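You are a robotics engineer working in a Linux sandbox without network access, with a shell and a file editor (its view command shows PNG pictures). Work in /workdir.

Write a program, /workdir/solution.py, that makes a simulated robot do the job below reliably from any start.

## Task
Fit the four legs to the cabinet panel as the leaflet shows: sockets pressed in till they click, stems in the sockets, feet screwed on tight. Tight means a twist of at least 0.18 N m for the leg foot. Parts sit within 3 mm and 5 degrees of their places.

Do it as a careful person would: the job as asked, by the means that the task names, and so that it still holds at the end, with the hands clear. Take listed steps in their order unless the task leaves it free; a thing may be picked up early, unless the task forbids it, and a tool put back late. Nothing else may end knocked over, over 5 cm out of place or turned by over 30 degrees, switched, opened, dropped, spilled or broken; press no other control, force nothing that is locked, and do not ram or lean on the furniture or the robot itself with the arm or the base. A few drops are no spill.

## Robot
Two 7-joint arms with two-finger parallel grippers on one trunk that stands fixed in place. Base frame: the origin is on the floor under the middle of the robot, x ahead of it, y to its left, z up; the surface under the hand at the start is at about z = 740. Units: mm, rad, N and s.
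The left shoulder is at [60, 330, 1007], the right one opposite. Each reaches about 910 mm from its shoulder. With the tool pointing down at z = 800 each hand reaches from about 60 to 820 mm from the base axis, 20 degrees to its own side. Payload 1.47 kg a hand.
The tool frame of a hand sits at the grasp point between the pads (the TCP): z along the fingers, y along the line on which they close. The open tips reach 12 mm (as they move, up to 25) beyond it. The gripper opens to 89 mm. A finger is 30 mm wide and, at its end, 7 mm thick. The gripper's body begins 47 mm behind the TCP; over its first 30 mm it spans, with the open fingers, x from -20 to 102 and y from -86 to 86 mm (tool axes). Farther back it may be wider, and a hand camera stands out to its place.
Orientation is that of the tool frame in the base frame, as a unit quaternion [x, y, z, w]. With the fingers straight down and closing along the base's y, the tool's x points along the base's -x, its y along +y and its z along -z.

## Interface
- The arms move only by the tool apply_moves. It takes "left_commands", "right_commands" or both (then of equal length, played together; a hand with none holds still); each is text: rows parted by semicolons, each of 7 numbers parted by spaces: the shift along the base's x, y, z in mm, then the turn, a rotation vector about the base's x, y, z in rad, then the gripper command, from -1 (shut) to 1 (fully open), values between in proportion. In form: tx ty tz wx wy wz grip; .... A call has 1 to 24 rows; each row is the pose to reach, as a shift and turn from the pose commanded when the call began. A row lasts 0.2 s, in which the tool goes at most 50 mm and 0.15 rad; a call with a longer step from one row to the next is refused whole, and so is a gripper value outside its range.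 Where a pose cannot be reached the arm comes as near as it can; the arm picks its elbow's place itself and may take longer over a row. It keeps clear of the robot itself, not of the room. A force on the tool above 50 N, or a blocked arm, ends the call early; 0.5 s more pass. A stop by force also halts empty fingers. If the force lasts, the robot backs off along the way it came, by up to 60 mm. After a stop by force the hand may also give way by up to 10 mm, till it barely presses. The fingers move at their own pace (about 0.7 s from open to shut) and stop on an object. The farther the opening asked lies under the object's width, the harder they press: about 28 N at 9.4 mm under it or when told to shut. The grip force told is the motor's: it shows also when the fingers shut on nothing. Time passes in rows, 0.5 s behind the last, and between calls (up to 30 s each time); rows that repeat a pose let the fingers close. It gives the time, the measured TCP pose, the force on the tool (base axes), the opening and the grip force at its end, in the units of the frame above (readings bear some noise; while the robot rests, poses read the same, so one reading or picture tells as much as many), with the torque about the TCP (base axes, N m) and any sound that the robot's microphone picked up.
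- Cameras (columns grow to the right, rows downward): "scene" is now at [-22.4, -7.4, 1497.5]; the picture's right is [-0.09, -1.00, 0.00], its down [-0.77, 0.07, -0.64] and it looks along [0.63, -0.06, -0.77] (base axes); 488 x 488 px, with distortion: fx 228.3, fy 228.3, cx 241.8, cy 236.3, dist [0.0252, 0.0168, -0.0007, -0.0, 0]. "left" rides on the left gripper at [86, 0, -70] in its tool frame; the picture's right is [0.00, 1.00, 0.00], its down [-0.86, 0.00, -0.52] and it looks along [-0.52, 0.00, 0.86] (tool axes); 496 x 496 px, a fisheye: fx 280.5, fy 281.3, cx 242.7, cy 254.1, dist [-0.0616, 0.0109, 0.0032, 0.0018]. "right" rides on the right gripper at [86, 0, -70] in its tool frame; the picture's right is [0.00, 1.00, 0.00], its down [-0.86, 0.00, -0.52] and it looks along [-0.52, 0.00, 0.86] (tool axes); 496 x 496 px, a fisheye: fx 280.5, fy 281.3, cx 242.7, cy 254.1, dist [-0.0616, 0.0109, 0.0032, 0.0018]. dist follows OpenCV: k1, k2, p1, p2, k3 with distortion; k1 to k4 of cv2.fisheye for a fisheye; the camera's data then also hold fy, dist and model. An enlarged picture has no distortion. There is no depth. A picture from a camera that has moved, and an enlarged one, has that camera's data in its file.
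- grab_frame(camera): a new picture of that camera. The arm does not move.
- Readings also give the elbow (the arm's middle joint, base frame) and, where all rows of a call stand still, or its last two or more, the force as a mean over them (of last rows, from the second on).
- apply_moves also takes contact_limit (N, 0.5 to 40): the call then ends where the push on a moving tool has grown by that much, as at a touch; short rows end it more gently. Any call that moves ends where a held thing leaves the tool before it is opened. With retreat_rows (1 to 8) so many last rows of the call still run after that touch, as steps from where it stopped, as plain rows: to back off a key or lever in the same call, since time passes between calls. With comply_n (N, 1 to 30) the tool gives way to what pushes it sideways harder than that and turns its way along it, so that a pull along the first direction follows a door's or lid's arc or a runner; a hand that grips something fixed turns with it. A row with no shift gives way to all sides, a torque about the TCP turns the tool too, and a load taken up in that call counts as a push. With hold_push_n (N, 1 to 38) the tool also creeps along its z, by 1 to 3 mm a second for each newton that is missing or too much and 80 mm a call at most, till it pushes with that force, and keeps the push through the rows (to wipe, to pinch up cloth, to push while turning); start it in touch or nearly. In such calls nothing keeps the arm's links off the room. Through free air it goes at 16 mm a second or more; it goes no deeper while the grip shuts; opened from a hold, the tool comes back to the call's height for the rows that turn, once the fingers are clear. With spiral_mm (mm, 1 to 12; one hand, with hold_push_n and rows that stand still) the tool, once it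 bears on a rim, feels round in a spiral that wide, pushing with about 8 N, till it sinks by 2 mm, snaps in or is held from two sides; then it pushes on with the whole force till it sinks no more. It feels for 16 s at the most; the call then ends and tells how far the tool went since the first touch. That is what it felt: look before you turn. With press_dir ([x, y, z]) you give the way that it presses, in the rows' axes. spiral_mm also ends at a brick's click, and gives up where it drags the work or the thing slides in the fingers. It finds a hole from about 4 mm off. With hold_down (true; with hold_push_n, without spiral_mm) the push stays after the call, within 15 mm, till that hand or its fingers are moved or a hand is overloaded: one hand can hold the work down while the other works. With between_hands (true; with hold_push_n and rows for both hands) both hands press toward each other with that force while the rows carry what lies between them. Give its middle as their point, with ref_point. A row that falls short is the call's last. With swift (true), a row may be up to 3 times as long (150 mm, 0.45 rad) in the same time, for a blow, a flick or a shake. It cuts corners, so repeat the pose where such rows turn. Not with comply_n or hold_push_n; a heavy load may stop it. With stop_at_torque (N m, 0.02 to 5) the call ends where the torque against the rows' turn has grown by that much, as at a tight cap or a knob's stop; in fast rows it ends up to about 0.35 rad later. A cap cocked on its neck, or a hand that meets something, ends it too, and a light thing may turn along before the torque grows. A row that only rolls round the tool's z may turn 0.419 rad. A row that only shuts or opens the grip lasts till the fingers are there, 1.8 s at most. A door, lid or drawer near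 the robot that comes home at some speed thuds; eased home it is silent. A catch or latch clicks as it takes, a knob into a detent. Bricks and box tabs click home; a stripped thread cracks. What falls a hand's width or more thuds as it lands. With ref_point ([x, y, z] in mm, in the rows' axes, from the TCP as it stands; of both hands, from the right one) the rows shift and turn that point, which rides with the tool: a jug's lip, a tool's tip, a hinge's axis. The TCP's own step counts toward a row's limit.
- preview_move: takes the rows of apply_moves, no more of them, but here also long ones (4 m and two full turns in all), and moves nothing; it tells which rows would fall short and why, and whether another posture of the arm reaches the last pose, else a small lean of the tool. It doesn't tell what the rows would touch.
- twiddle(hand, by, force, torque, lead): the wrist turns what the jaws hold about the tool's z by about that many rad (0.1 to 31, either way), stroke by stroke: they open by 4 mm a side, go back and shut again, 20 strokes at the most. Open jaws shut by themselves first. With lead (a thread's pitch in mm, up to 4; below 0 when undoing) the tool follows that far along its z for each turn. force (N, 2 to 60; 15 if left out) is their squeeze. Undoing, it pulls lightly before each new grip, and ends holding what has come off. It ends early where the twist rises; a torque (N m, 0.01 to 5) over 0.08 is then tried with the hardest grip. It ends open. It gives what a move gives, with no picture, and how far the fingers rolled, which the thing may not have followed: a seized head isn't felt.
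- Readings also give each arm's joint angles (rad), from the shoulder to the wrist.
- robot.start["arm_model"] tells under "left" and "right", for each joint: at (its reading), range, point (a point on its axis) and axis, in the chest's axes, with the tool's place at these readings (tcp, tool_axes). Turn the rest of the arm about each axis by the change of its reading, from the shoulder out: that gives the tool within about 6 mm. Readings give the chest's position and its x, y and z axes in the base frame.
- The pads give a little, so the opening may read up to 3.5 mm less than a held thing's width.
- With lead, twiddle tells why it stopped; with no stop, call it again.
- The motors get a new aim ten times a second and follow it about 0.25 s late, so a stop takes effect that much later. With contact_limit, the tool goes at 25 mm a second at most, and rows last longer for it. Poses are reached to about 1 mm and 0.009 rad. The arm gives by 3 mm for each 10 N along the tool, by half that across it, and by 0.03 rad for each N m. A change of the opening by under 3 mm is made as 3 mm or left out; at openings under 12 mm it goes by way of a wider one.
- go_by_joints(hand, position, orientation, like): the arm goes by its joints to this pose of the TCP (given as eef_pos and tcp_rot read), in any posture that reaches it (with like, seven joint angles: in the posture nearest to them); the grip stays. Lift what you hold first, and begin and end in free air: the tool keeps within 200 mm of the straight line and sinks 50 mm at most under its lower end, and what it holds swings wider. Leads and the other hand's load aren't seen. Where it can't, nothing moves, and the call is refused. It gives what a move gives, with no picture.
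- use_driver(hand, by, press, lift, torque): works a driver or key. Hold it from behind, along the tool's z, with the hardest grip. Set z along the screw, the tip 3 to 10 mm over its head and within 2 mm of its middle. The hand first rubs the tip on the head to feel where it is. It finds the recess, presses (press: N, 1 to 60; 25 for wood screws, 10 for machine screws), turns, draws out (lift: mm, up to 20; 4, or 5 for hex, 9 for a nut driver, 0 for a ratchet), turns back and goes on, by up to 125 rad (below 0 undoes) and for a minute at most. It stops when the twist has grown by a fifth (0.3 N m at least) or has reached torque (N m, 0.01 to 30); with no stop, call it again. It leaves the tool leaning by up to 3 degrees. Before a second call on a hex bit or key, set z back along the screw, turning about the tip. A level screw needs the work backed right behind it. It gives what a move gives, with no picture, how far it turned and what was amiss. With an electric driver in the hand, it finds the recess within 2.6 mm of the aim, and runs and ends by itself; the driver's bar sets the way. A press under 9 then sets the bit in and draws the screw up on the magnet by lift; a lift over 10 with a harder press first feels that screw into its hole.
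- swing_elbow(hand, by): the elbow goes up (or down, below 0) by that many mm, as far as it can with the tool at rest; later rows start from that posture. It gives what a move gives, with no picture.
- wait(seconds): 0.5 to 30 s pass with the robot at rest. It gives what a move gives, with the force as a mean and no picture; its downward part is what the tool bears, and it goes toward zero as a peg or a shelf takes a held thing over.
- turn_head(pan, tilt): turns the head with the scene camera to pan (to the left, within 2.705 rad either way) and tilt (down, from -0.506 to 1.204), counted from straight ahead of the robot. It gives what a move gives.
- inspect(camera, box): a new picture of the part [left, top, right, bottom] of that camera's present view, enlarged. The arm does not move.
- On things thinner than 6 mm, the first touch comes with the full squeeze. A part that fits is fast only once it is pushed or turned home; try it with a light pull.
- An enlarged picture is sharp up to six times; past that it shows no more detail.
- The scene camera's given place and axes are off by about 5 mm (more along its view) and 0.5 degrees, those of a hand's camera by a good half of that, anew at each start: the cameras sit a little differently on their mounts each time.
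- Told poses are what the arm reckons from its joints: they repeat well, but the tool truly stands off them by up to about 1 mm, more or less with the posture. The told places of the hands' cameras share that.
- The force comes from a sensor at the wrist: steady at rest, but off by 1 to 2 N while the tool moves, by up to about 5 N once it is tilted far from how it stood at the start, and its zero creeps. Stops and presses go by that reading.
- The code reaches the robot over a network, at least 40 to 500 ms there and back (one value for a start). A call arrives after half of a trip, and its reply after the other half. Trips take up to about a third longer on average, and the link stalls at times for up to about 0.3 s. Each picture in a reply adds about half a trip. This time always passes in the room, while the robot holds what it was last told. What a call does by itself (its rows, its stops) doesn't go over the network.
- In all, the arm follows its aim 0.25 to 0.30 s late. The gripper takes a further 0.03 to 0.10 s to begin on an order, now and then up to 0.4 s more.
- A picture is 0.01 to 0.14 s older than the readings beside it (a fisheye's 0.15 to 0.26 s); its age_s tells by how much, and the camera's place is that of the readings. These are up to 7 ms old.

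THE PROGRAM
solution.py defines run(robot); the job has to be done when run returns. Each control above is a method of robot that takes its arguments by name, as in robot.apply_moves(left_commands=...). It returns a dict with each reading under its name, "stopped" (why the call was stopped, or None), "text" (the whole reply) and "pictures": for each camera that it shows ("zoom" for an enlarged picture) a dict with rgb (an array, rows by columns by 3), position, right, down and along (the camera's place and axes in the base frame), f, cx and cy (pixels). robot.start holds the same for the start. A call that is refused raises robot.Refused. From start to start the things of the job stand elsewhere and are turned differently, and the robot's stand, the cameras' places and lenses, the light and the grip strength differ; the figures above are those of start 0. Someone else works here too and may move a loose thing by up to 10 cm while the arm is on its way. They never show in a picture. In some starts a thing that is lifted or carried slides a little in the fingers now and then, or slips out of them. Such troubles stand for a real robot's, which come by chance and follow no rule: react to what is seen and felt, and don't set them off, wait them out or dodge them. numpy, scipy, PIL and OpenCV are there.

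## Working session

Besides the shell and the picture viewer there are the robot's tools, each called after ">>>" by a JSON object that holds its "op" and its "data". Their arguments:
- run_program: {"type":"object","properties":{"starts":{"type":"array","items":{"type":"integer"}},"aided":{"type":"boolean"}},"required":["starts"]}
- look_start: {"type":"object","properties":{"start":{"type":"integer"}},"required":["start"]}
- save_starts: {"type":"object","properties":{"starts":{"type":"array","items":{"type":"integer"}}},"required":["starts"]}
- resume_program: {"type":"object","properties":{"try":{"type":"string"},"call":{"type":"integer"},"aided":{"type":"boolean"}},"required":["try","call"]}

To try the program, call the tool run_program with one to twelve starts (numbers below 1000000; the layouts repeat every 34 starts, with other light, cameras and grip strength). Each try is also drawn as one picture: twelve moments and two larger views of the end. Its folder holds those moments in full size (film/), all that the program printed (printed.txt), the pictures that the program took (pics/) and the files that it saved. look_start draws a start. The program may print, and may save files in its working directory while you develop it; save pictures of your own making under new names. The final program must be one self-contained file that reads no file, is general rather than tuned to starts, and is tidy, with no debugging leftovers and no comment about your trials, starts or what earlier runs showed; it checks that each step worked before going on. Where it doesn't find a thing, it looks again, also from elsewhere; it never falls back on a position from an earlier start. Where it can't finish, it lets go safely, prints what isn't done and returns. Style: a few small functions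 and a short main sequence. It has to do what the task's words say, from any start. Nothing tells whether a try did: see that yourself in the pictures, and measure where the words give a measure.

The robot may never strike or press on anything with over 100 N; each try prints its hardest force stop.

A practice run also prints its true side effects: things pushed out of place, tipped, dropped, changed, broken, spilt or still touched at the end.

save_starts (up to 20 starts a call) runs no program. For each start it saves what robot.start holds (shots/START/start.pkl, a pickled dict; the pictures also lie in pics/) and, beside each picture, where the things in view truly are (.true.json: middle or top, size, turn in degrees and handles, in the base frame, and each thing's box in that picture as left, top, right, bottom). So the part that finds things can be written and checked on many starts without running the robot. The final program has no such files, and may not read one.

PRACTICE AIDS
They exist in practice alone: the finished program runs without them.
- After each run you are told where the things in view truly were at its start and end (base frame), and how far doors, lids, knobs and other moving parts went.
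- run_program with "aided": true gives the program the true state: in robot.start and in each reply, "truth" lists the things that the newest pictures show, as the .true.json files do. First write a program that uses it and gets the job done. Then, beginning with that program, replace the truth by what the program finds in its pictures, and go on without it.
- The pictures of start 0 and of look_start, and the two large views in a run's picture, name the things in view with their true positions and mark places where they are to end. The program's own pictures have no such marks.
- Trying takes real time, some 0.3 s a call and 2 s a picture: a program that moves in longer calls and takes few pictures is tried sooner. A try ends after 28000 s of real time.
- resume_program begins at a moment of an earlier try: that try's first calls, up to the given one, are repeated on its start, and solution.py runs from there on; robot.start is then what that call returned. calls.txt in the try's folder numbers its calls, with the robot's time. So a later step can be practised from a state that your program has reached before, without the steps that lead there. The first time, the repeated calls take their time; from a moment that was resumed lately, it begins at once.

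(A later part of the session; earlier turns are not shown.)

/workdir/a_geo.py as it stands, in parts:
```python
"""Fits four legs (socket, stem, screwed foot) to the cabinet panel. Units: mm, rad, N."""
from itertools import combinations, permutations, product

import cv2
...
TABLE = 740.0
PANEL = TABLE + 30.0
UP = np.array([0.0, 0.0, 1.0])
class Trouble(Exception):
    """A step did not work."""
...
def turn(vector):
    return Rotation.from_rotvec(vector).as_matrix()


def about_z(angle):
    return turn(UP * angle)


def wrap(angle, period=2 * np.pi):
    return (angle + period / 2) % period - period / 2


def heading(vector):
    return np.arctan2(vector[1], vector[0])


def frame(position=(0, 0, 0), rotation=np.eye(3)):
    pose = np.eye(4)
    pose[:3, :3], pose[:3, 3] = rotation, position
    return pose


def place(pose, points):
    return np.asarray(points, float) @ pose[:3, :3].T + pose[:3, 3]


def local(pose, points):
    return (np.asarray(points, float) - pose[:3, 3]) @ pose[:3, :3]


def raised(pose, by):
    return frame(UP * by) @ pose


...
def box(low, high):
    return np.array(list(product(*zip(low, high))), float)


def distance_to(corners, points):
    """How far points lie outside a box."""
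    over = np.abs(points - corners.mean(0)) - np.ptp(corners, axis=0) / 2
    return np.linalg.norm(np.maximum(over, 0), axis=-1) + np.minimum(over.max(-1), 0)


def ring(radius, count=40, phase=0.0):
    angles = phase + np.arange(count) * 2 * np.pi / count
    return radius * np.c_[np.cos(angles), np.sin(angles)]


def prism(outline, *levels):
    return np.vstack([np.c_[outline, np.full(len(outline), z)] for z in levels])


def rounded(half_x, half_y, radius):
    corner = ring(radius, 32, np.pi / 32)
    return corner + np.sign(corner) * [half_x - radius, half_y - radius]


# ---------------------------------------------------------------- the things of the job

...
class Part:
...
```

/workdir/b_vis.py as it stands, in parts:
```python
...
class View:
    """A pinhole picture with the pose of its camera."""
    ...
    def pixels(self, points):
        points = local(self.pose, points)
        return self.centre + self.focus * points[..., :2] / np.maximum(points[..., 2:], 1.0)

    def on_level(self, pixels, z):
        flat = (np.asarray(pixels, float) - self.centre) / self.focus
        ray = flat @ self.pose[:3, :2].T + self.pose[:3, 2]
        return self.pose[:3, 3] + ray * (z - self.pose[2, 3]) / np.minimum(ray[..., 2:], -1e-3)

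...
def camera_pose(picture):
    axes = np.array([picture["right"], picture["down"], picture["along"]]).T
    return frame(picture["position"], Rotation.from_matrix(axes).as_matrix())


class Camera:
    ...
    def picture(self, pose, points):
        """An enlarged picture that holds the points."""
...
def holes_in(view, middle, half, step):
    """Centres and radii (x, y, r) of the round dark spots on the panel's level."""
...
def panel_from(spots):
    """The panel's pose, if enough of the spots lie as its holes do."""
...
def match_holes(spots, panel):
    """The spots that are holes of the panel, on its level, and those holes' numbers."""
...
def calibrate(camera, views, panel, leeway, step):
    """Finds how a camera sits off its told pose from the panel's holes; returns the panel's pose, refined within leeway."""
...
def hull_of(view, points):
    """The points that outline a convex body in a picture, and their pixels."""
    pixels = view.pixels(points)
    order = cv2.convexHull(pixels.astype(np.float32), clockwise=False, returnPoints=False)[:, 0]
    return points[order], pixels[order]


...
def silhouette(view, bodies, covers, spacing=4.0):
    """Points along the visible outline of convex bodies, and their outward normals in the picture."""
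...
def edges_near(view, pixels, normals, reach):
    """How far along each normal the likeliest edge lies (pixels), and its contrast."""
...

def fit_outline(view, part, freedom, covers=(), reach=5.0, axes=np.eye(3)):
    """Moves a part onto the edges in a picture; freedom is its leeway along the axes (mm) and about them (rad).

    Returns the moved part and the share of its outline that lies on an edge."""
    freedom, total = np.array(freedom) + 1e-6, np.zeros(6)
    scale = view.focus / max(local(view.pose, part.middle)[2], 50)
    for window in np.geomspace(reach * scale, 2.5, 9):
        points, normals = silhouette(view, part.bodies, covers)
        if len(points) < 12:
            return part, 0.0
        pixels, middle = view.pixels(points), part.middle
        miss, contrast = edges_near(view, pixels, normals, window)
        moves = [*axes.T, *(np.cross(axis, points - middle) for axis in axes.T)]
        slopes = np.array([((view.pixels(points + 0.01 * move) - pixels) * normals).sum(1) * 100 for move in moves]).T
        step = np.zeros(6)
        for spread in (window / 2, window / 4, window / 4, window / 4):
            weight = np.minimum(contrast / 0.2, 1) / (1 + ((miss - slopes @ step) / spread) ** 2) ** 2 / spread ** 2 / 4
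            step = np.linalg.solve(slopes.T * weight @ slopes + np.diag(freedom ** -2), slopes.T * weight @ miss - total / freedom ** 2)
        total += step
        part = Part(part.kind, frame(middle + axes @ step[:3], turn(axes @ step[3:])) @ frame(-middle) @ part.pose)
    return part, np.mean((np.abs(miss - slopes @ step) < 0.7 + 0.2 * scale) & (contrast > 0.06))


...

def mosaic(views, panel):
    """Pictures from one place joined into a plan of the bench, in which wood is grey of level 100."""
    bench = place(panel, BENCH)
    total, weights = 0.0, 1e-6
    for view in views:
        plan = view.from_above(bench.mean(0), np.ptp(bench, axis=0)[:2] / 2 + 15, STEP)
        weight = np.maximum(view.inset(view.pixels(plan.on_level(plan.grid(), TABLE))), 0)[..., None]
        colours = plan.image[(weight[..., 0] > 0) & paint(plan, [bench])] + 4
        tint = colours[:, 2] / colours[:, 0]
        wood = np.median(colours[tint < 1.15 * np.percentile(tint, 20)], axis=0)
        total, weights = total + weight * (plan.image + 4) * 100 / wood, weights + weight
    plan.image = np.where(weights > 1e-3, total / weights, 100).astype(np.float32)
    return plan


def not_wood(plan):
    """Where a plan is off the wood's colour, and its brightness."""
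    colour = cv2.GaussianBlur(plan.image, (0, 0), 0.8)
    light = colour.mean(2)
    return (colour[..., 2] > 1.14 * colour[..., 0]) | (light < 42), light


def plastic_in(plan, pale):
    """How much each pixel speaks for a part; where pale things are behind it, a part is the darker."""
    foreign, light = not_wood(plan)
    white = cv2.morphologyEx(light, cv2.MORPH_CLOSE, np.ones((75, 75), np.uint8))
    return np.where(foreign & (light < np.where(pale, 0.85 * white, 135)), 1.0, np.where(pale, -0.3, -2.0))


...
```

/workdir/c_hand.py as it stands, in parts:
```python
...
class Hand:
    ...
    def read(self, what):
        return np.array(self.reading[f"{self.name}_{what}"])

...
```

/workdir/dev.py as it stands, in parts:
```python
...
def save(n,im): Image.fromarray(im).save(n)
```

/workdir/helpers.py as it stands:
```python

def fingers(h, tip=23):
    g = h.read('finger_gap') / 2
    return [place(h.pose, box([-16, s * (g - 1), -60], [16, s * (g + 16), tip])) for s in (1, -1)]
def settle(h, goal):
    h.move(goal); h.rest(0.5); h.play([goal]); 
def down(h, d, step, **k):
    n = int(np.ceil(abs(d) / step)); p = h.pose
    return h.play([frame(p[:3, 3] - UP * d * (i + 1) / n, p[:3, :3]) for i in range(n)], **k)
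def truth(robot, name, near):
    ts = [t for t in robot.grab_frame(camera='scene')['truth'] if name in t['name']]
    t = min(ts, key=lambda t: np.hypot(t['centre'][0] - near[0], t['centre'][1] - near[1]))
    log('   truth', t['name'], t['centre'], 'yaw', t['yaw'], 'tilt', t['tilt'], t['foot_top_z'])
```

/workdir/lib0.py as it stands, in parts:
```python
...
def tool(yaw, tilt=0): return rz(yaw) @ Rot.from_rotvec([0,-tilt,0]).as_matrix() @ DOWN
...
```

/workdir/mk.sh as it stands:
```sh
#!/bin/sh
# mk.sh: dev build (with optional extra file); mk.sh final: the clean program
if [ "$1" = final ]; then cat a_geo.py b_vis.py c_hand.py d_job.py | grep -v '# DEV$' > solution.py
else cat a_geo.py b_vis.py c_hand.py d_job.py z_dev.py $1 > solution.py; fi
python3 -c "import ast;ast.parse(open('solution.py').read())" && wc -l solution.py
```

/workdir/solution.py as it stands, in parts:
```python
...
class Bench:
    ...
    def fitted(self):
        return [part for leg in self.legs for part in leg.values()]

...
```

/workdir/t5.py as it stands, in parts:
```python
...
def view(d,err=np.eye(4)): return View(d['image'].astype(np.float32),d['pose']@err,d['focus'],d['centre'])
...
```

View /workdir/runs/019_start4/film.png

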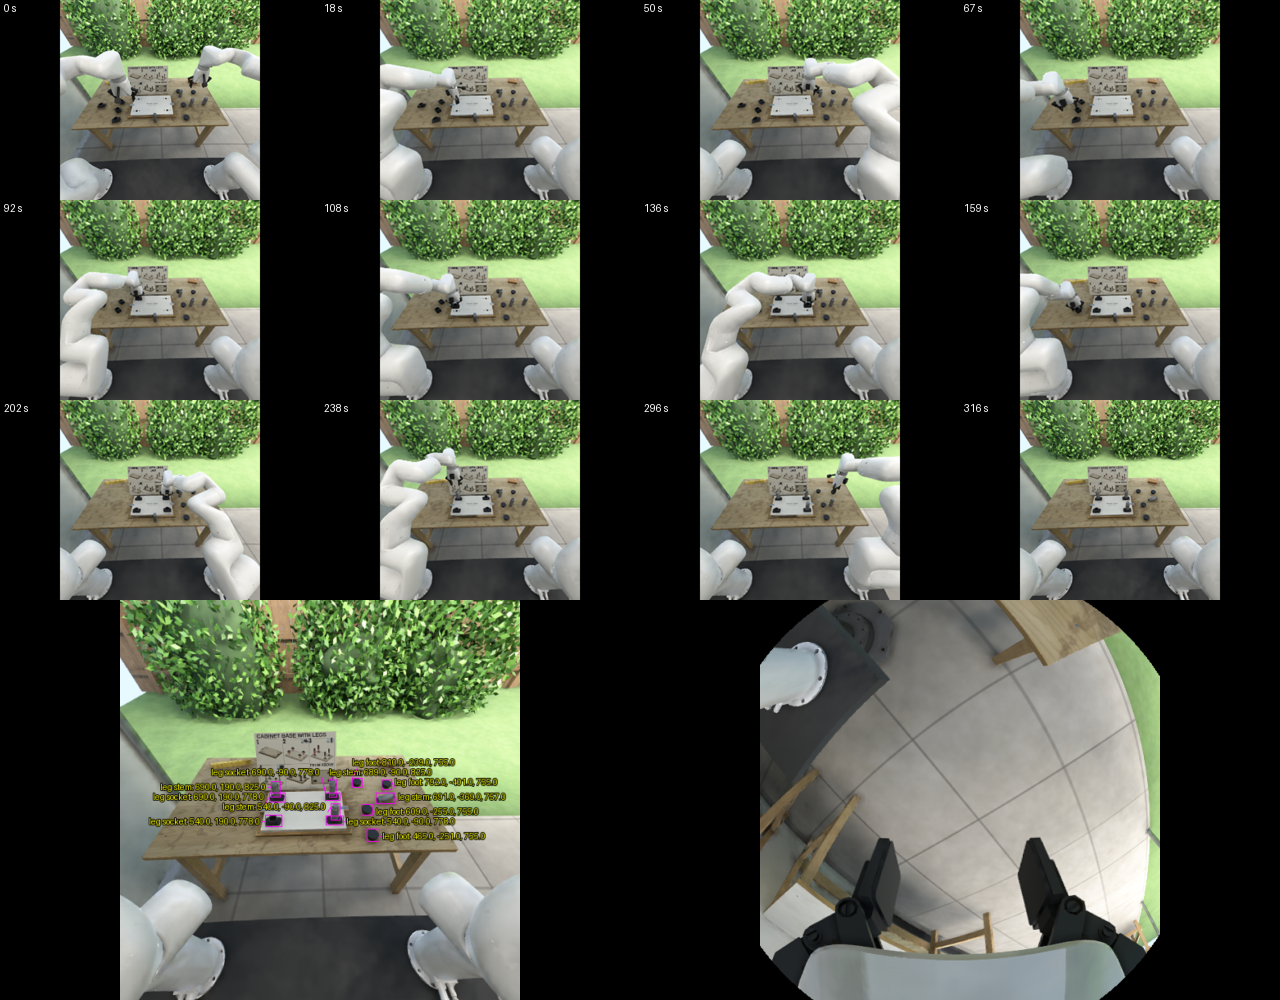

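```bash
cd /workdir; grep -rn "preview" --include=*.txt runs/*/log.txt runs/*/printed.txt 2>/dev/null | head -5 | cut -c1-300; grep -n -A8 "preview" helpers.py dev.py core.py | head -40 | cut -c1-200
cat > off.py <<'E'
# offline access to the program's code
import pickle, glob, sys, time, numpy as np, cv2
from PIL import Image
np.set_printoptions(precision=1, suppress=True, linewidth=200)
def log(*a): pass
def show(*a, **k): pass
def log_fit(*a): pass
for _f in ('a_geo.py', 'b_vis.py', 'c_hand.py', 'd_job.py'): exec(compile(open('/workdir/' + _f).read(), _f, 'exec'))
def unpack(v): return View(v['image'].astype(np.float32), v['pose'], v['focus'], v['centre'])
def load(f): return pickle.load(open(f, 'rb'))
def draw(view, parts, covers=(), gamma=0.6, colours=((255, 0, 0), (0, 255, 0), (255, 255, 0), (0, 200, 255))):
    im = (255 * (np.clip(view.image, 0, 255) / 255) ** gamma).astype(np.uint8).copy()
    for k, p in enumerate(parts):
        pts, _ = silhouette(view, p.bodies, covers)
        for q in view.pixels(pts): cv2.circle(im, (int(round(q[0])), int(round(q[1]))), 1, colours[k % len(colours)], -1)
    return im
def sheet(ims, out='/workdir/tmp/m.png', cols=4, size=380):
    ims = [cv2.resize(i, (size, int(size * i.shape[0] / i.shape[1])), interpolation=cv2.INTER_AREA) for i in ims]
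    h = max(i.shape[0] for i in ims); rows = (len(ims) + cols - 1) // cols
    M = np.zeros((rows * h, cols * size, 3), np.uint8)
    for k, i in enumerate(ims): M[k // cols * h:k // cols * h + i.shape[0], k % cols * size:(k % cols + 1) * size] = i
    Image.fromarray(M).save(out)
E
python3 - <<'E'
from off import *
ims=[]
for f in ['runs/019_start2/d016_held_stem.pkl','runs/019_start4/d013_held_stem.pkl','runs/019_start7/d017_held_stem.pkl','runs/019_start7/d028_held_foot.pkl','runs/019_start7/d003_held_socket.pkl','runs/019_start7/d027_loose_foot.pkl']:
    d=load(f); ims.append(draw(unpack(d['view']),[Part(d['kind'],d['seen'])],d['covers']))
sheet(ims,cols=3,size=490)
E
```

```text
(no output)
```

View /workdir/tmp/m.png

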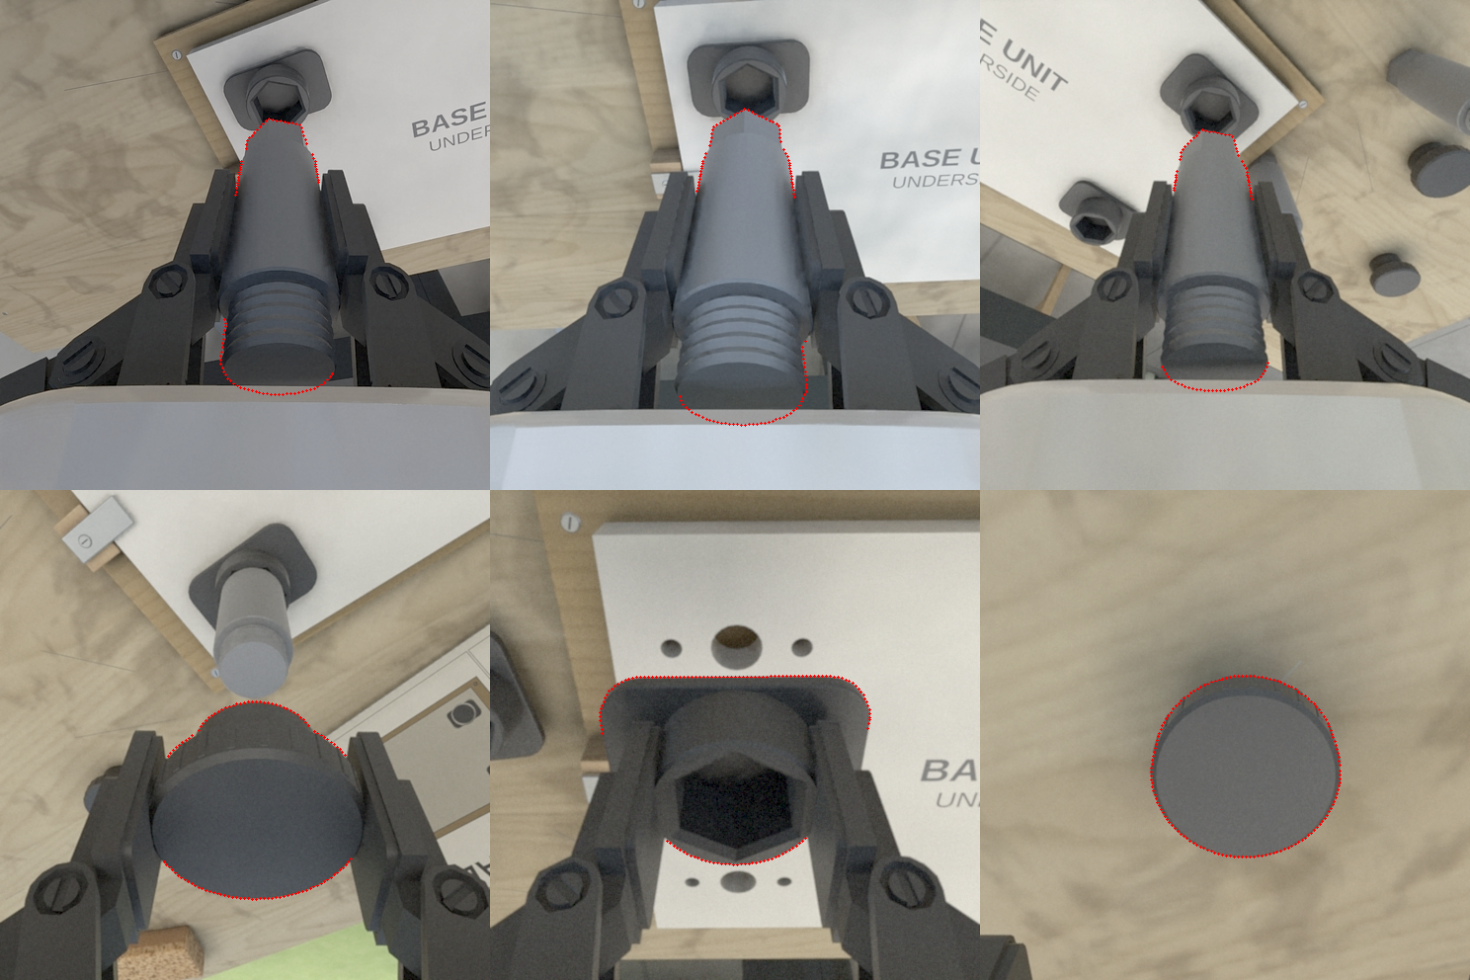

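```bash
cd /workdir && mkdir -p old/v1 && cp a_geo.py b_vis.py c_hand.py d_job.py z_dev.py old/v1/ && python3 - <<'E'
s=open('a_geo.py').read()
s=s.replace('from itertools import combinations, permutations, product\n','from collections import namedtuple\nfrom itertools import combinations, permutations, product\n')
s=s.replace('''def distance_to(corners, points):''','''def bounds(points, margin=0.0):
    return box(points.min(0) - margin, points.max(0) + margin)


def distance_to(corners, points):''')
s=s[:s.index('# ---------------------------------------------------------------- the things of the job')]
s+='''def filled(body):
    """Points in and on an upright prism."""
    low, high = body[:, 2].min(), body[:, 2].max()
    outline = body[body[:, 2] == low, :2]
    return prism(np.vstack([outline[::2], outline[::4] / 2]), *np.linspace(low, high, int((high - low) / 9) + 2))


# ---------------------------------------------------------------- the things of the job

# In the panel's frame: origin in the middle of its upper face, y along its length.
CORNERS = np.array([[x, y, 0.0] for x in (75, -75) for y in (140, -140)])
HOLES = np.array([corner + [0, y, 0] for corner in CORNERS for y in (0, -26, 26)])
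SLAB = box([-120, -190, -18], [120, 190, 0])
FIXTURE = [SLAB, box([-140, -215, -30], [140, 215, -18]), box([-15, 170, -18], [15, 220, 8]), box([-15, -220, -18], [15, -170, 8])]
FIXTURE_EDGES = np.vstack([np.linspace(a, b, 70) for solid in FIXTURE for a, b in combinations(solid[1::2], 2)])
BENCH = box([-212, -615, -30], [440, 615, -30])

# In each thing's own frame, origin at its base: convex bodies for its outline, and points to keep clear of.
SHAPES = {
    "socket": [np.vstack([prism(rounded(36, 23, 12), 11, 14.5), prism(rounded(35.5, 22.5, 11.5), 15)]),
               np.vstack([prism(ring(21), 15, 34.4), prism(ring(20.4), 35)]), prism(ring(9), 0, 11),
               prism(ring(3.5, 12) + [26, 0], 1, 11), prism(ring(3.5, 12) - [26, 0], 1, 11)],
    "stem": [prism(ring(16.15, 6, np.pi / 6), 0, 20.7), prism(ring(17), 20.7, 84.4),
             np.vstack([prism(ring(13.75), 84.4, 98.5), prism(ring(12.3), 100)])],
    "foot": [prism(ring(18.2), 0, 18.7), np.vstack([prism(ring(26.2), 18.7, 27.7), prism(ring(24.2), 30)])],
    "leaflet": [box([-210, -1, 0], [210, 1, 297])],
}
CLOUDS = {kind: np.vstack([filled(body) for body in shape]) for kind, shape in SHAPES.items()}
CLOUDS["leaflet"] = prism(np.linspace([-210, 0], [210, 0], 36), *range(0, 298, 11))
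HEIGHT = {kind: np.vstack(shape)[:, 2].max() for kind, shape in SHAPES.items()}
SYMMETRY = {"socket": np.pi, "stem": np.pi / 3, "foot": 1e-6}
SEAT = {"socket": -10, "stem": 5, "foot": 90}  # height of a fitted part's base over the panel, in the leaflet's order
DEPTH = {"socket": 10, "stem": 20, "foot": 15}  # how far a part goes in


class Part:
    def __init__(self, kind, pose):
        self.kind, self.pose = kind, pose
        self.sure = False  # whether its pose is known well enough to plan a grip

    @property
    def bodies(self):
        return [place(self.pose, body) for body in SHAPES[self.kind]]

    @property
    def points(self):
        return place(self.pose, CLOUDS[self.kind])

    @property
    def middle(self):
        return place(self.pose, UP * HEIGHT[self.kind] / 2)

    @property
    def upright(self):
        return self.pose[2, 2] > 0.995
'''
open('a_geo.py','w').write(s)

s=open('b_vis.py').read()
a=s.index('def fit_outline(view'); 
s=s[:a]+'''def outline_misses(view, covers, part, axes, window):
    """For each point of an outline: its way to an edge, that edge's contrast, and how the six moves of the part shift it."""
    points, normals = silhouette(view, part.bodies, covers)
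    if len(points) < 12:
        return np.zeros((12, 8))
    pixels = view.pixels(points)
    moves = [*axes.T, *(np.cross(axis, points - part.middle) for axis in axes.T)]
    slopes = [((view.pixels(points + 0.01 * move) - pixels) * normals).sum(1) * 100 for move in moves]
    return np.transpose([*edges_near(view, pixels, normals, window), *slopes])


def fit_outline(sights, part, freedom, reach=5.0, axes=np.eye(3)):
    """Moves a part onto the edges in pictures, each given with the bodies that cover some of it.

    Freedom is its leeway along the axes (mm) and about them (rad). Returns the moved part and the share of its outline on edges."""
    freedom, total = np.array(freedom) + 1e-6, np.zeros(6)
    scale = np.mean([view.focus / max(local(view.pose, part.middle)[2], 50) for view, _ in sights])
    for window in np.geomspace(reach * scale, 2.5, 9):
        rows = np.vstack([outline_misses(view, covers, part, axes, window) for view, covers in sights])
        miss, contrast, slopes, step = rows[:, 0], rows[:, 1], rows[:, 2:], np.zeros(6)
        for spread in (window / 2, window / 4, window / 4, window / 4):
            weight = np.minimum(contrast / 0.2, 1) / (1 + ((miss - slopes @ step) / spread) ** 2) ** 2 / spread ** 2 / 4
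            step = np.linalg.solve(slopes.T * weight @ slopes + np.diag(freedom ** -2), slopes.T * weight @ miss - total / freedom ** 2)
        total += step
        part = Part(part.kind, frame(part.middle + axes @ step[:3], turn(axes @ step[3:])) @ frame(-part.middle) @ part.pose)
    return part, np.mean((np.abs(miss - slopes @ step) < 0.7 + 0.2 * scale) & (contrast > 0.06))


def best_fit(sights, guesses, freedom, reach, axes=np.eye(3)):
    """The best of the fits that begin at the guesses and, for a stem, at each turn of its hexagon."""
    part, share = max((fit_outline(sights, guess, freedom, reach, axes) for guess in guesses), key=lambda fit: fit[1])
    turned = [Part(part.kind, part.pose @ frame(rotation=about_z(angle))) for angle in (0.26, 0.52, 0.79) if part.kind == "stem"]
    return max([(part, share)] + [fit_outline(sights, other, freedom, 2, axes) for other in turned], key=lambda fit: fit[1])


# ---------------------------------------------------------------- finding the loose parts

STEP = 1.25  # mm a pixel in a plan of the bench
TIPS = {"socket": [(0, 0), (180, 0), (38, 0), (96, 0), (127, 90)], "stem": [(0, 0), (90, 0), (180, 0)], "foot": [(0, 0), (180, 0), (67, 0), (90, 0)]}
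LEVEL = [10, 10, 0, 0, 0, 0.2]  # the leeway of a part that stands on something level
ANYHOW = [10, 10, 10, 0.2, 0.2, 0.2]


def ways_to_rest(kind):
    """Groups of like orientations in which a part can rest: tipped over one of its sides, then turned about the vertical."""
    for tip, side in TIPS[kind]:
        tipped = turn([np.radians(tip), 0, 0]) @ about_z(np.radians(side))
        for first in (0, 180) if tip % 180 else (0,):
            yield [about_z(np.radians(first + yaw)) @ tipped for yaw in (range(0, 180, 15) if tip % 180 or kind == "socket" else [0])]


def beyond_panel(panel, point):
    """How far outside the panel's edge a point lies."""
    return (np.abs(local(panel, point)[:2]) - SLAB[-1, :2]).max()


def covers_of(view, part, panel, others):
    """The bodies that may hide some of a part or merge with it."""
    near = [other for other in others if other is not part and np.linalg.norm(other.middle - part.middle) < 260]
    behind = beyond_panel(panel, part.middle) > 0 and (part.middle - view.pose[:3, 3])[:2] @ (part.middle - panel[:3, 3])[:2] > 0
    return [body for other in near for body in other.bodies[:3]] + [place(panel, SLAB)] * int(behind)


def paint(view, bodies, grow=0):
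    mask = np.zeros(view.image.shape[:2], np.uint8)
    for body in bodies:
        cv2.fillConvexPoly(mask, np.round(hull_of(view, body)[1] * 16).astype(np.int32), 1, shift=4)
    return cv2.dilate(mask, np.ones((2 * grow + 1,) * 2, np.uint8)) > 0


''' + s[s.index('def mosaic(views'):s.index('def plastic_in(')] + '''def plastic_in(plan, panel, leaflet, known=()):
    """How much each pixel speaks for a further part; before the panel and the leaflet, a part is the darker."""
    foreign, light = not_wood(plan)
    pale, white = paint(plan, [place(panel, SLAB), *leaflet.bodies], 2), cv2.morphologyEx(light, cv2.MORPH_CLOSE, np.ones((75, 75), np.uint8))
    evidence = np.where(foreign & (light < np.where(pale, 0.85 * white, 135)), 1.0, np.where(pale, -0.3, -2.0))
    return evidence * (paint(plan, [place(panel, BENCH)]) & ~paint(plan, [body for part in known for body in part.bodies], 2))


def resting(kind, axes, pixel, view, panel):
    """A part with these axes at rest on the bench or the panel, with its middle at a pixel."""
    middle = axes[:, 2] * HEIGHT[kind] / 2
    rise = middle[2] - (np.vstack(SHAPES[kind]) @ axes[2]).min()
    level = PANEL if beyond_panel(panel, view.on_level(pixel, PANEL + rise)) < 0 else TABLE
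    return Part(kind, frame(view.on_level(pixel, level + rise) - middle, axes))


def best_match(plan, panel, evidence, spot, kind, orientations):
    """The resting part that covers a spot and most of the evidence round it, and that evidence."""
    half, matches = int(max(HEIGHT[kind], 60) / STEP), []
    window = View(np.zeros((2 * half + 1,) * 2), plan.pose, plan.focus, plan.centre - spot + half)
    around = cv2.getRectSubPix(evidence.astype(np.float32), (4 * half + 1,) * 2, tuple(map(float, spot)))
    for axes in orientations:
        stencil = paint(window, resting(kind, axes, spot, plan, panel).bodies).astype(np.float32)
        _, gain, _, at = cv2.minMaxLoc(cv2.matchTemplate(around, stencil, cv2.TM_CCORR) * stencil[::-1, ::-1])
        matches.append((resting(kind, axes, spot + at - half, plan, panel), gain))
    return max(matches, key=lambda match: match[1])


def find_leaflet(plan, panel):
    foreign, light = not_wood(plan)
    evidence = np.where(foreign, light > 75, -1) * (paint(plan, [place(panel, BENCH)]) & ~paint(plan, [place(panel, SLAB)]))
    leaning = [about_z(np.radians(yaw)) @ turn([np.radians(25), 0, 0]) for yaw in range(60, 121, 4)]
    leaflet = best_match(plan, panel, evidence, plan.pixels(place(panel, [300, 0, 100])), "leaflet", leaning)[0]
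    return fit_outline([(plan, [])], leaflet, LEVEL, 10)[0]


def guesses_at(plan, panel, evidence, spot, kinds):
    """The resting parts that could be the plastic at a spot."""
    matches = [best_match(plan, panel, evidence, spot, kind, group) for kind in kinds for group in ways_to_rest(kind)]
    return [guess for guess, gain in matches if gain > max([250] + [0.6 * other for _, other in matches])]


def find_parts(plan, panel, leaflet, known, least_share):
    """Explains the plastic in a plan, from the camera outward, by parts of the kinds of which fewer than four are known."""
    kinds = [kind for kind in SEAT if sum(part.kind == kind for part in known) < 4]
    evidence, grid, found = plastic_in(plan, panel, leaflet, known), plan.grid(), []
    untried = (cv2.blur(1.0 * (evidence > 0), (13, 13)) > 0.9) & ~paint(plan, leaflet.bodies)
    while untried.any():
        spot = grid[untried][np.linalg.norm(grid[untried] - plan.centre, axis=1).argmin()]
        untried[untried] = np.linalg.norm(grid[untried] - spot, axis=1) > 15 / STEP
        fits = [fit_outline([(plan, covers_of(plan, guess, panel, known + found))], guess, LEVEL) for guess in guesses_at(plan, panel, evidence, spot, kinds)]
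        scored = [(evidence[paint(plan, part.bodies)].sum() * share ** 2, share, part) for part, share in fits if share > least_share]
        score, share, part = max(scored, key=lambda each: each[0], default=(0, 0, None))
        if score > 700 * least_share ** 2:
            part.sure = part.upright and share > 0.8 and beyond_panel(panel, part.middle) > 40
            part.note = f"{score:.0f}/{share:.2f}"  # DEV
            found.append(part)
            evidence[paint(plan, part.bodies)] = 0
            untried &= ~paint(plan, part.bodies, 4)
    return found
'''
open('b_vis.py','w').write(s)
E
cat > c_hand.py <<'E'


# ---------------------------------------------------------------- a hand

BODY = [box([-40, -86, -130], [40, 86, -47]), box([0, -30, -130], [110, 30, -47]), box([-55, -55, -300], [55, 55, -130])]


def tip_reach(gap):
    """How far the fingertips reach beyond the TCP."""
    return 25.5 - 13.5 * (max(gap, 0) / 89) ** 2.5


def fingers(gap, opening):
    """The room that the fingers and their links take between two openings, as boxes in the tool's frame."""
    tip = tip_reach(gap)
    return [box([-half, side * gap / 2, low], [half, side * (opening / 2 + thick), high])
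            for half, thick, low, high in ((15, 8, tip - 9, tip), (15, 14, -15, tip - 9), (19, 42, -47, -15)) for side in (1, -1)]


class Hand:
    def __init__(self, robot, name):
        self.robot, self.name, self.side = robot, name, 1 if name == "left" else -1
        self.reading, self.opening = robot.start, 89.0
        self.shoulder = np.add(robot.start["chest position"], robot.start["arm_model"][name]["point"][0])
        self.camera = Camera(robot, name)
        self.camera_seat = np.linalg.inv(self.pose) @ camera_pose(self.camera.lens)
        self.load, self.grasp = None, None  # the held part, in the tool's frame, and how it was gripped

    def read(self, what):
        return np.array(self.reading[f"{self.name}_{what}"])

    @property
    def pose(self):
        return frame(self.read("eef_pos"), Rotation.from_quat(self.read("tcp_rot")).as_matrix())

    @property
    def held(self):
        return Part(self.load.kind, self.pose @ self.load.pose)

    @property
    def holding(self):
        return self.read("grip_force") > 8 and self.read("finger_gap") > 20

    @property
    def covers(self):
        """What the hand hides from its own camera."""
        gap = self.read("finger_gap")
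        return [place(self.pose, body) for body in fingers(gap, gap) + [box([-20, -40, -60], [19, 40, -47])]]

    @property
    def parked(self):
        return self.pose[0, 3] < 230

    @property
    def roll(self):
        """The last joint's angle, counted about the tool's z."""
        return -self.side * self.read("joint angles")[6]

    def roll_at(self, pose):
        """About the roll that a pose needs."""
        return -heading(-local(pose, self.shoulder))

    def wrist_at(self, pose):
        """Where the forearm ends, in the tool's frame."""
        return about_z(-self.roll_at(pose)) @ [-76, 0, 0] - UP * 247

    def slack(self, pose):
        """How much of the arm's length a pose leaves to spare."""
        return 648.8 - np.linalg.norm(local(pose, self.shoulder) - self.wrist_at(pose))

    def boxes(self, pose, gap, opening):
        """The room that the hand and wrist take at a pose, in the tool's frame."""
        return fingers(gap, opening) + BODY + [bounds(self.wrist_at(pose)[None], 55)]

    def reaches(self, pose):
        """Whether the arm can take a pose and lift from it, with the tool not nearly in line with the forearm."""
        outward = pose[:2, 2] @ (pose[:2, 3] - self.shoulder[:2]) / np.linalg.norm(pose[:2, 3] - self.shoulder[:2])
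        slack = min(self.slack(pose), self.slack(raised(pose, 50)))
        return slack > 10 and abs(self.roll_at(pose)) < 2.8 and (outward < 0.35 or (slack < 45 and outward < 0.7))

    def within_reach(self, pose):
        """The pose, leaned away from the shoulder as far as the arm's length calls for."""
        away = np.cross(pose[:3, 3] - self.shoulder, UP)
        leaned = (frame(pose[:3, 3], turn(away / np.linalg.norm(away) * lean) @ pose[:3, :3]) for lean in np.arange(0, 0.7, 0.01))
        return next((option for option in leaned if self.slack(option) > 8), pose)

    def play(self, poses, **options):
        """Goes through the poses, a row each; tells whether nothing stopped it."""
        base, grip = self.pose, np.clip(self.opening / 44.5 - 1, -1, 1)
        for first in range(0, len(poses), 24):
            rows = [[*(pose - base)[:3, 3], *Rotation.from_matrix(pose[:3, :3] @ base[:3, :3].T).as_rotvec(), grip]
                    for pose in poses[first:first + 24]]
            text = ";".join(" ".join(f"{value:.4f}" for value in row) for row in rows)
            try:
                self.reading = self.robot.apply_moves(**{self.name + "_commands": text}, **options)
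            except self.robot.Refused as refusal:
                raise Trouble(f"a move of the {self.name} hand was refused: {refusal}")
            show(self, f"play {len(rows)} {options or ''}", quiet=not options)  # DEV
            if self.reading["stopped"]:
                return False
            base = poses[first + len(rows) - 1]
        return True

    def path(self, start, goal, step):
        """Rows that ease from start to goal by step mm at the most, rolling the way that the last joint allows."""
        shift, change = (goal - start)[:3, 3], start[:3, :3].T @ goal[:3, :3]
        roll = np.arctan2(change[1, 0] - change[0, 1], change[0, 0] + change[1, 1])
        swing = Rotation.from_matrix(change @ about_z(-roll)).as_rotvec()
        if abs(roll) > 0.5:
            wanted = self.roll_at(goal) - self.roll
            roll = wanted + wrap(roll - wanted)
        rows = max(np.linalg.norm(shift) / step, np.hypot(np.linalg.norm(swing), roll) / 0.115)
        count = int(rows) + 2 if rows > 0.15 else 1
        steps = np.minimum(np.minimum(np.arange(1, count + 1), np.arange(count, 0, -1)), 2)
        return [frame(start[:3, 3] + shift * s, start[:3, :3] @ turn(swing * s) @ about_z(roll * s)) for s in np.cumsum(steps) / steps.sum()]

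    def follow(self, rows, **options):
        """Goes through rows that lead through free air."""
        if not self.play(rows, **options):
            raise Trouble(f"the {self.name} hand was stopped: {self.reading['stopped']}")
        if np.abs((self.pose - rows[-1]) * [60, 60, 60, 1]).max() > 12:
            raise Trouble(f"the {self.name} hand fell short of its aim")

    def move(self, *stops, step=20):
        stops = [self.pose, *stops]
        self.follow([row for start, goal in zip(stops, stops[1:]) for row in self.path(start, goal, step)])

    def creep(self, goal):
        """Goes to a pose among things, ready to stop at a touch, and makes good what is left of the way."""
        self.follow(self.path(self.pose, goal, 10), contact_limit=8)
        self.move(goal)

    def lifted(self, pose, height):
        return self.within_reach(raised(pose, max(height - pose[2, 3], 0)))

    def swing(self, goal, height):
        """Goes up to a height, then by the joints to a pose, which it takes with the elbow up."""
        if self.pose[2, 3] < height - 3:
            self.move(self.lifted(self.pose, height), step=40)
        like = [-self.side * heading(goal[:3, 3] - self.shoulder), 0.3, 0, 1.6, 0, 1.2, -self.side * self.roll_at(goal)]
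        try:
            self.reading = self.robot.go_by_joints(hand=self.name, position=goal[:3, 3].tolist(), like=like,
                                                   orientation=Rotation.from_matrix(goal[:3, :3]).as_quat().tolist())
            show(self, "swing", quiet=True)  # DEV
        except self.robot.Refused:
            log("REFUSED swing")  # DEV
            self.move(goal, step=40)

    def travel(self, goal, height):
        """Goes up to a height, across and down to the goal."""
        if self.parked or abs(self.read("joint angles")[2]) > 0.3:
            self.swing(self.lifted(goal, height + 40), height + 40)
            self.move(goal, step=30)
        else:
            self.move(self.lifted(self.pose, height), self.lifted(goal, height), goal, step=40)

    def park(self):
        """Goes out to the side, clear of the bench and of the scene camera's view."""
        if not self.parked:
            self.swing(frame([200, 620 * self.side, 1030], tool_axes(2.2 * self.side)), 975)

    def grip(self, opening):
        self.opening = opening
        self.play([self.pose])

    def press(self, force, seconds, **options):
        """Pushes along the fingers, giving way sideways."""
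        return self.play([self.pose] * round(seconds * 5), hold_push_n=force, **(options or {"comply_n": 1.5}))

    def spin(self, angle, step, **options):
        """Turns about the tool's z, by step a row at the most."""
        angles = np.linspace(0, angle, int(abs(angle) / step) + 2)[1:]
        return self.play([self.pose @ frame(rotation=about_z(each)) for each in angles], **options)

    def look(self, points):
        self.reading = self.robot.wait(seconds=0.8)
        return self.camera.picture(self.pose @ self.camera_seat, points)
E
cat > d_job.py <<'E'


# ---------------------------------------------------------------- what is known of the bench

class Bench:
    def __init__(self, robot):
        self.hands = [Hand(robot, "left"), Hand(robot, "right")]
        self.scene = Camera(robot, "scene")
        self.eye = camera_pose(self.scene.lens)
        self.panel, self.leaflet, self.loose = None, None, []
        self.legs = [{} for _ in CORNERS]

    @property
    def parts(self):
        return self.loose + [part for leg in self.legs for part in leg.values()]

    @property
    def safe_height(self):
        """Where an empty hand passes over everything."""
        return max([TABLE + HEIGHT["stem"]] + [part.points[:, 2].max() for part in self.parts]) + 45

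    def lacking(self, kind):
        return [corner for corner, leg in enumerate(self.legs) if kind not in leg]

    def seat(self, corner, kind):
        """Where a part of that kind belongs."""
        return self.panel @ frame(CORNERS[corner] + UP * SEAT[kind], about_z(np.pi / 2))

    def obstacles(self, but=None):
        return np.vstack([part.points for part in self.parts + [self.leaflet] if part is not but] + [place(self.panel, FIXTURE_EDGES)])

    def clearance(self, pose, boxes, obstacles):
        """The least room, up to 15 mm, round boxes that ride with the tool."""
        corners, points = np.vstack(boxes), local(pose, obstacles)
        points = points[((points > corners.min(0) - 15) & (points < corners.max(0) + 15)).all(1)]
        corners = local(self.panel, place(pose, corners))
        return min([corners[:, 2].min() + PANEL - TABLE, distance_to(SLAB, corners).min(), distance_to(FIXTURE[1], corners).min()]
                   + [distance_to(each, points).min(initial=15) for each in boxes])

    def park(self, but=None):
        for hand in self.hands:
            if hand is not but:
                hand.park()

    def travel(self, hand, goal):
        self.park(but=hand)
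        hand.travel(goal, self.safe_height)

    def carry(self, hand, goal):
        """Takes the held part to a pose, as low as the things on the way allow."""
        obstacles, gap = self.obstacles(), hand.read("finger_gap")
        way, needed = [hand.pose] + hand.path(hand.pose, goal, 15), []
        for pose in way:
            boxes = hand.boxes(pose, gap, gap) + [bounds(body) for body in hand.load.bodies]
            levels = np.arange(min(hand.pose[2, 3], goal[2, 3]), 1100, 4)
            needed.append(next((z for z in levels if self.clearance(raised(pose, z - pose[2, 3]), boxes, obstacles) > 11), 1100))
        needed[0], needed[-1] = max(needed[0], way[0][2, 3]), max(needed[-1], goal[2, 3])
        rows_apart = np.abs(np.subtract.outer(range(len(way)), range(len(way))))
        heights = (needed - 14 * np.maximum(rows_apart - 1, 0)).max(1)
        rows = [hand.within_reach(raised(pose, z - pose[2, 3])) for pose, z in zip(way, heights)]
        hand.follow(hand.path(hand.pose, rows[0], 20) + rows[1:] + hand.path(rows[-1], goal, 15))


def find_panel(bench):
    """Looks for the panel's holes where the head points, then to both sides; returns the picture that shows them."""
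    ahead = bench.eye[:3, 3] + bench.eye[:3, 2] * 640 / bench.eye[0, 2]
    for x, y in ((0, 0), (0, 200), (0, -200), (120, 0), (0, 400), (0, -400)):
        middle = np.array([ahead[0] + x, ahead[1] + y, PANEL])
        view = bench.scene.picture(bench.eye, middle + box([-180, -260, 0], [180, 260, 0]))
        bench.panel = panel_from(holes_in(view, middle, (200, 280), 0.8))
        if bench.panel is not None:
            return view
    raise Trouble("the panel was not found")


def calibrate_hand(bench, hand):
    """Views the nearer holes from four sides; returns the panel's pose as this hand finds it."""
    own = place(bench.panel, CORNERS[CORNERS[:, 1] * hand.side > 0])
    middle, views = own.mean(0) - [40, 0, 0], []
    for around, height in ((1.0, 180), (2.4, 115), (3.8, 180), (5.2, 180)):
        axes = tool_axes(heading(middle - hand.shoulder) + hand.side * around)
        bench.travel(hand, hand.within_reach(frame(middle + UP * height, axes)))
        views.append(hand.look(np.vstack([box(corner - [30, 50, 0], corner + [30, 50, 0]) for corner in own])))
    return calibrate(hand.camera, views, bench.panel, 30, 0.35)


def take_bearings(bench):
    """Finds the panel, and how each of the three cameras truly sits."""
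    bench.park()
    view = find_panel(bench)
    left, right = [calibrate_hand(bench, hand) for hand in bench.hands]
    bench.panel = frame((left + right)[:3, 3] / 2, about_z(heading((left + right)[:3, 0])))
    calibrate(bench.scene, [view], bench.panel, 0.01, 0.8)


def shows(bench, plan, evidence, part):
    """Whether a plan shows a part where it is thought to be."""
    seen, share = fit_outline([(plan, covers_of(plan, part, bench.panel, bench.parts))], part, LEVEL)
    return share > 0.6 and np.linalg.norm(seen.middle - part.middle) < 4 and np.mean(evidence[paint(plan, part.bodies)] > 0) > 0.7


def at_corners(bench):
    """The next part of each leg as it would stand if it were let go over its place: all the way in, or just started."""
    return [Part(kind, raised(bench.seat(corner, kind), lift)) for corner, leg in enumerate(bench.legs)
            for kind in list(SEAT)[len(leg):len(leg) + 1] for lift in (0, DEPTH[kind] - 2)]


def add_parts(bench, plan):
    """Adds the further parts that a plan shows: first the distinct ones, then whatever may be a missing one."""
    for part in at_corners(bench):
        if shows(bench, plan, plastic_in(plan, bench.panel, bench.leaflet, bench.loose), part):
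            bench.loose.append(part)
    for least_share in (0.6, 0.35):
        bench.loose += find_parts(plan, bench.panel, bench.leaflet, bench.parts, least_share)
    log_survey(bench, plan)  # DEV


def survey(bench):
    """Finds the leaflet and the loose parts with the scene camera."""
    bench.park()
    thirds = [place(bench.panel, box([-215, y - 220, -30], [340, y + 220, 70])) for y in (-410, 0, 410)]
    plan = mosaic([bench.scene.picture(bench.eye, third) for third in thirds], bench.panel)
    bench.leaflet = bench.leaflet or find_leaflet(plan, bench.panel)
    evidence = plastic_in(plan, bench.panel, bench.leaflet)
    bench.loose = [part for part in bench.loose if part.sure and shows(bench, plan, evidence, part)]
    add_parts(bench, plan)


def go_over(bench, point, height, around=0.0):
    """Takes the nearer hand over a point to look down on it."""
    hand = min(bench.hands, key=lambda each: np.linalg.norm(point - each.shoulder))
    away = heading(point - hand.shoulder)
    back = about_z(away) @ [max(np.linalg.norm((point - hand.shoulder)[:2]) - 640, 20), 0, 0]
    hand.opening = 89
    bench.travel(hand, hand.within_reach(frame([*(point - back)[:2], height], tool_axes(away + np.pi + around))))
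    return hand


def search(bench, kind):
    """Looks down on the bench with the hands' cameras for a part that the scene camera does not show."""
    for x, y in product((90, -100), (0, -330, 330)):
        middle = place(bench.panel, [x, y, -30])
        view = go_over(bench, middle, TABLE + 310).look(middle + box([-140, -240, 0], [150, 240, 0]))
        add_parts(bench, mosaic([view], bench.panel))
        if any(part.kind == kind for part in bench.loose):
            return
    raise Trouble(f"no further {kind} was found")


def examine(bench, part):
    """Views a doubtful part from two sides to find just how it lies; forgets it if there is none."""
    sights, middle, height = [], part.middle, bench.safe_height + 25
    bench.loose.remove(part)
    for around in (-0.8, 0.8):
        hand = go_over(bench, middle, height, around)
        view = hand.look(bounds(middle[None], [75, 75, 20]))
        sights.append((view, hand.covers + covers_of(view, part, bench.panel, bench.parts)))
    plan = mosaic([hand.look(bounds(middle[None], [170, 170, 0]))], bench.panel)
    evidence = plastic_in(plan, bench.panel, bench.leaflet, bench.parts)
    guesses = [part] + guesses_at(plan, bench.panel, evidence, plan.pixels(middle), [part.kind])
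    guesses += [other for other in at_corners(bench) if other.kind == part.kind and np.linalg.norm(other.middle - middle) < 40]
    seen, share = best_fit(sights, guesses, ANYHOW, 8)
    log_examine(bench, sights, plan, part, seen, share)  # DEV
    if share < 0.6:
        raise Trouble(f"what seemed a {part.kind} is none")
    seen.sure = True
    bench.loose.append(seen)


# ---------------------------------------------------------------- choosing a move

Grip = namedtuple("Grip", "pose gap opening")  # the tool's pose, and the width between the fingers when shut and open
GRIP_HEIGHT = {"socket": 22, "stem": 60, "foot": 24}
FITTING_GRIP = {"socket": (42, 4), "stem": (34, 19), "foot": (52, 18)}  # the width, and how far the tips pass the grip's height
STANDING_PITCH = {"socket": (-0.3, 1.05), "stem": (-0.75, 1.3), "foot": (-0.3, 1.05)}  # the tool's, to stand a part upright


def grips_on(part, for_fitting):
    """Grips across a part's axis, each with what speaks against it. To be fitted, a part is taken along its axis."""
    kind, (gap, bite) = part.kind, FITTING_GRIP[part.kind]
    yaws = np.arange(24) * np.pi / 12 + heading(part.pose[2, :2]) * (not part.upright)
    if kind == "socket":
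        yaws = np.pi / 2 * np.array([1, 3] if for_fitting else range(4))
    for yaw, pitch in product(yaws, [0] if for_fitting else np.arange(-21, 21) * np.pi / 21):
        axes, tipped = part.pose[:3, :3] @ tool_axes(yaw, pitch), abs(pitch - np.clip(pitch, *STANDING_PITCH[kind]))
        if kind == "socket" and not for_fitting:
            gap = 72 if abs(np.sin(yaw)) > 0.5 else 46
        if axes[2, 2] < -0.65 and abs(axes[2, 1]) < 0.5:
            fault = 20 * tipped + 8 * np.arccos(min(-axes[2, 2], 1)) + 3 * abs(pitch) + 10 * abs(axes[2, 1])
            for depth, spare in product([bite] if for_fitting else (18, 12, 7), (22, 9)):
                point = place(part.pose, UP * GRIP_HEIGHT[kind]) - axes[:, 2] * (tip_reach(gap) - depth)
                yield Grip(frame(point, axes), gap, min(gap + spare, 89)), fault - 0.5 * depth - 0.25 * spare


def backed_off(pose):
    return pose @ frame(-UP * 45)


def best_grip(bench, hand, part, for_fitting):
    """The cost of the best grip that is in reach and has room, and that grip; or None."""
    obstacles, own, best = bench.obstacles(but=part), part.points, None
    options = [(fault + abs(hand.roll_at(grip.pose)), grip) for grip, fault in grips_on(part, for_fitting) if hand.reaches(grip.pose)]
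    for fault, grip in sorted(options, key=lambda option: option[0]):
        if best and fault > best[0]:
            break
        boxes = hand.boxes(grip.pose, grip.gap, grip.opening)
        room = bench.clearance(grip.pose, boxes, obstacles)
        if room > 1.5 and min(distance_to(body, local(grip.pose, own)).min() for body in BODY) > 4:
            room = min(room, bench.clearance(backed_off(grip.pose), boxes, obstacles))
            if room > 1.5 and (not best or fault + 8 - min(room, 8) < best[0]):
                best = fault + 8 - min(room, 8), grip
    return best


def corners_for(bench, hand, kind):
    """The corners lacking that kind which a hand can work at; first those that the other one is farthest from."""
    def slacks(corner):
        pose = frame(bench.seat(corner, "foot")[:3, 3] + UP * 45, tool_axes(0))
        return hand.slack(pose), max(each.slack(pose) for each in bench.hands if each is not hand)

    return sorted((corner for corner in bench.lacking(kind) if slacks(corner)[0] > min(slacks(corner)[1], 20)), key=lambda corner: slacks(corner)[1])


def choose_move(bench, kind):
    """The hand and the part to go on with, and whether it can fit that part at once. Parts on the panel come first."""
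    parts = [part for part in bench.loose if part.kind == kind]
    for group, for_fitting in product(([part for part in parts if beyond_panel(bench.panel, part.middle) < 10], parts), (True, False)):
        pairs = [(hand, part) for hand, part in product(bench.hands, group) if not for_fitting or (part.upright and corners_for(bench, hand, kind))]
        moves = [(hand, part, best[0]) for hand, part in pairs if (best := best_grip(bench, hand, part, for_fitting))]
        if moves:
            choice = [hand for hand, _, _ in moves].count
            return *min(moves, key=lambda move: (choice(move[0]) * for_fitting, move[2]))[:2], for_fitting
    raise Trouble(f"no {kind} can be gripped")


def free_spots(bench, hand, taker):
    """Level places to set a part down on, the best first: roomy, near, and within reach of the hand that takes it next."""
    others = np.array([part.middle for part in bench.loose] + list(place(bench.panel, CORNERS)))[:, :2]
    spots = []
    for x, y in product(range(-120, 121, 20), range(-500, 501, 20)):
        spot = place(bench.panel, [x, y, 0])
        edge, room = beyond_panel(bench.panel, spot), np.linalg.norm(others - spot[:2], axis=1).min()
        spot[2] = PANEL if edge < 0 else TABLE
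        giving, taking = (each.slack(frame(spot + UP * 130, tool_axes(0))) for each in (hand, taker))
        if not -45 < edge < 80 and room > 65 and taking > 20:
            way = np.linalg.norm(spot - hand.pose[:3, 3])
            spots.append((min(room, 110) + min(giving, 20) / 2 + min(taking, 40) / 2 - abs(x) / 5 - way / 12, spot))
    return [spot for _, spot in sorted(spots, key=lambda each: -each[0])]


def resting_pose(bench, hand):
    """A pose of the tool that sets the held part down on a free spot, as nearly upright as the grip allows."""
    kind, axis, obstacles = hand.load.kind, hand.load.pose[:3, 2], bench.obstacles()
    wanted = np.arctan2(axis[0], -axis[2])
    pitch = np.clip(wanted, *STANDING_PITCH[kind])
    takers = [each for each in [hand, *bench.hands] if corners_for(bench, each, kind) and abs(pitch - wanted) < 0.3]
    for spot in free_spots(bench, hand, (takers + [hand])[0])[:150]:
        poses = []
        for axes in (tool_axes(yaw, pitch) for yaw in np.arange(24) * np.pi / 12):
            offset = [*(axes @ hand.load.middle)[:2], (np.vstack(hand.load.bodies) @ axes[2]).min()]
            poses.append(frame(spot - offset, axes))
        for pose in sorted(filter(hand.reaches, poses), key=lambda each: abs(hand.roll_at(each)) + abs(hand.roll_at(each) - hand.roll)):
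            boxes = hand.boxes(pose, hand.grasp.gap, hand.grasp.opening)
            if bench.clearance(raised(pose, 10), boxes, obstacles) > 10:
                return pose
    raise Trouble(f"there is no free spot to set the {kind} down")


# ---------------------------------------------------------------- taking and setting down

def look_closely(bench, hand, part):
    """Measures a loose part's pose anew with the hand's camera."""
    view = hand.look(bounds(part.points, [25, 25, 0]))
    sights = [(view, hand.covers + covers_of(view, part, bench.panel, bench.parts))]
    guesses = [Part(part.kind, frame(shift) @ part.pose) for shift in [(0, 0, 0), *prism(ring(8, 4), 0)]]
    seen, share = best_fit(sights, guesses, LEVEL, 6)
    log_fit("loose", sights, part, seen, share)  # DEV
    if share < 0.65:
        raise Trouble(f"the {part.kind} is not as it was")
    part.pose = seen.pose


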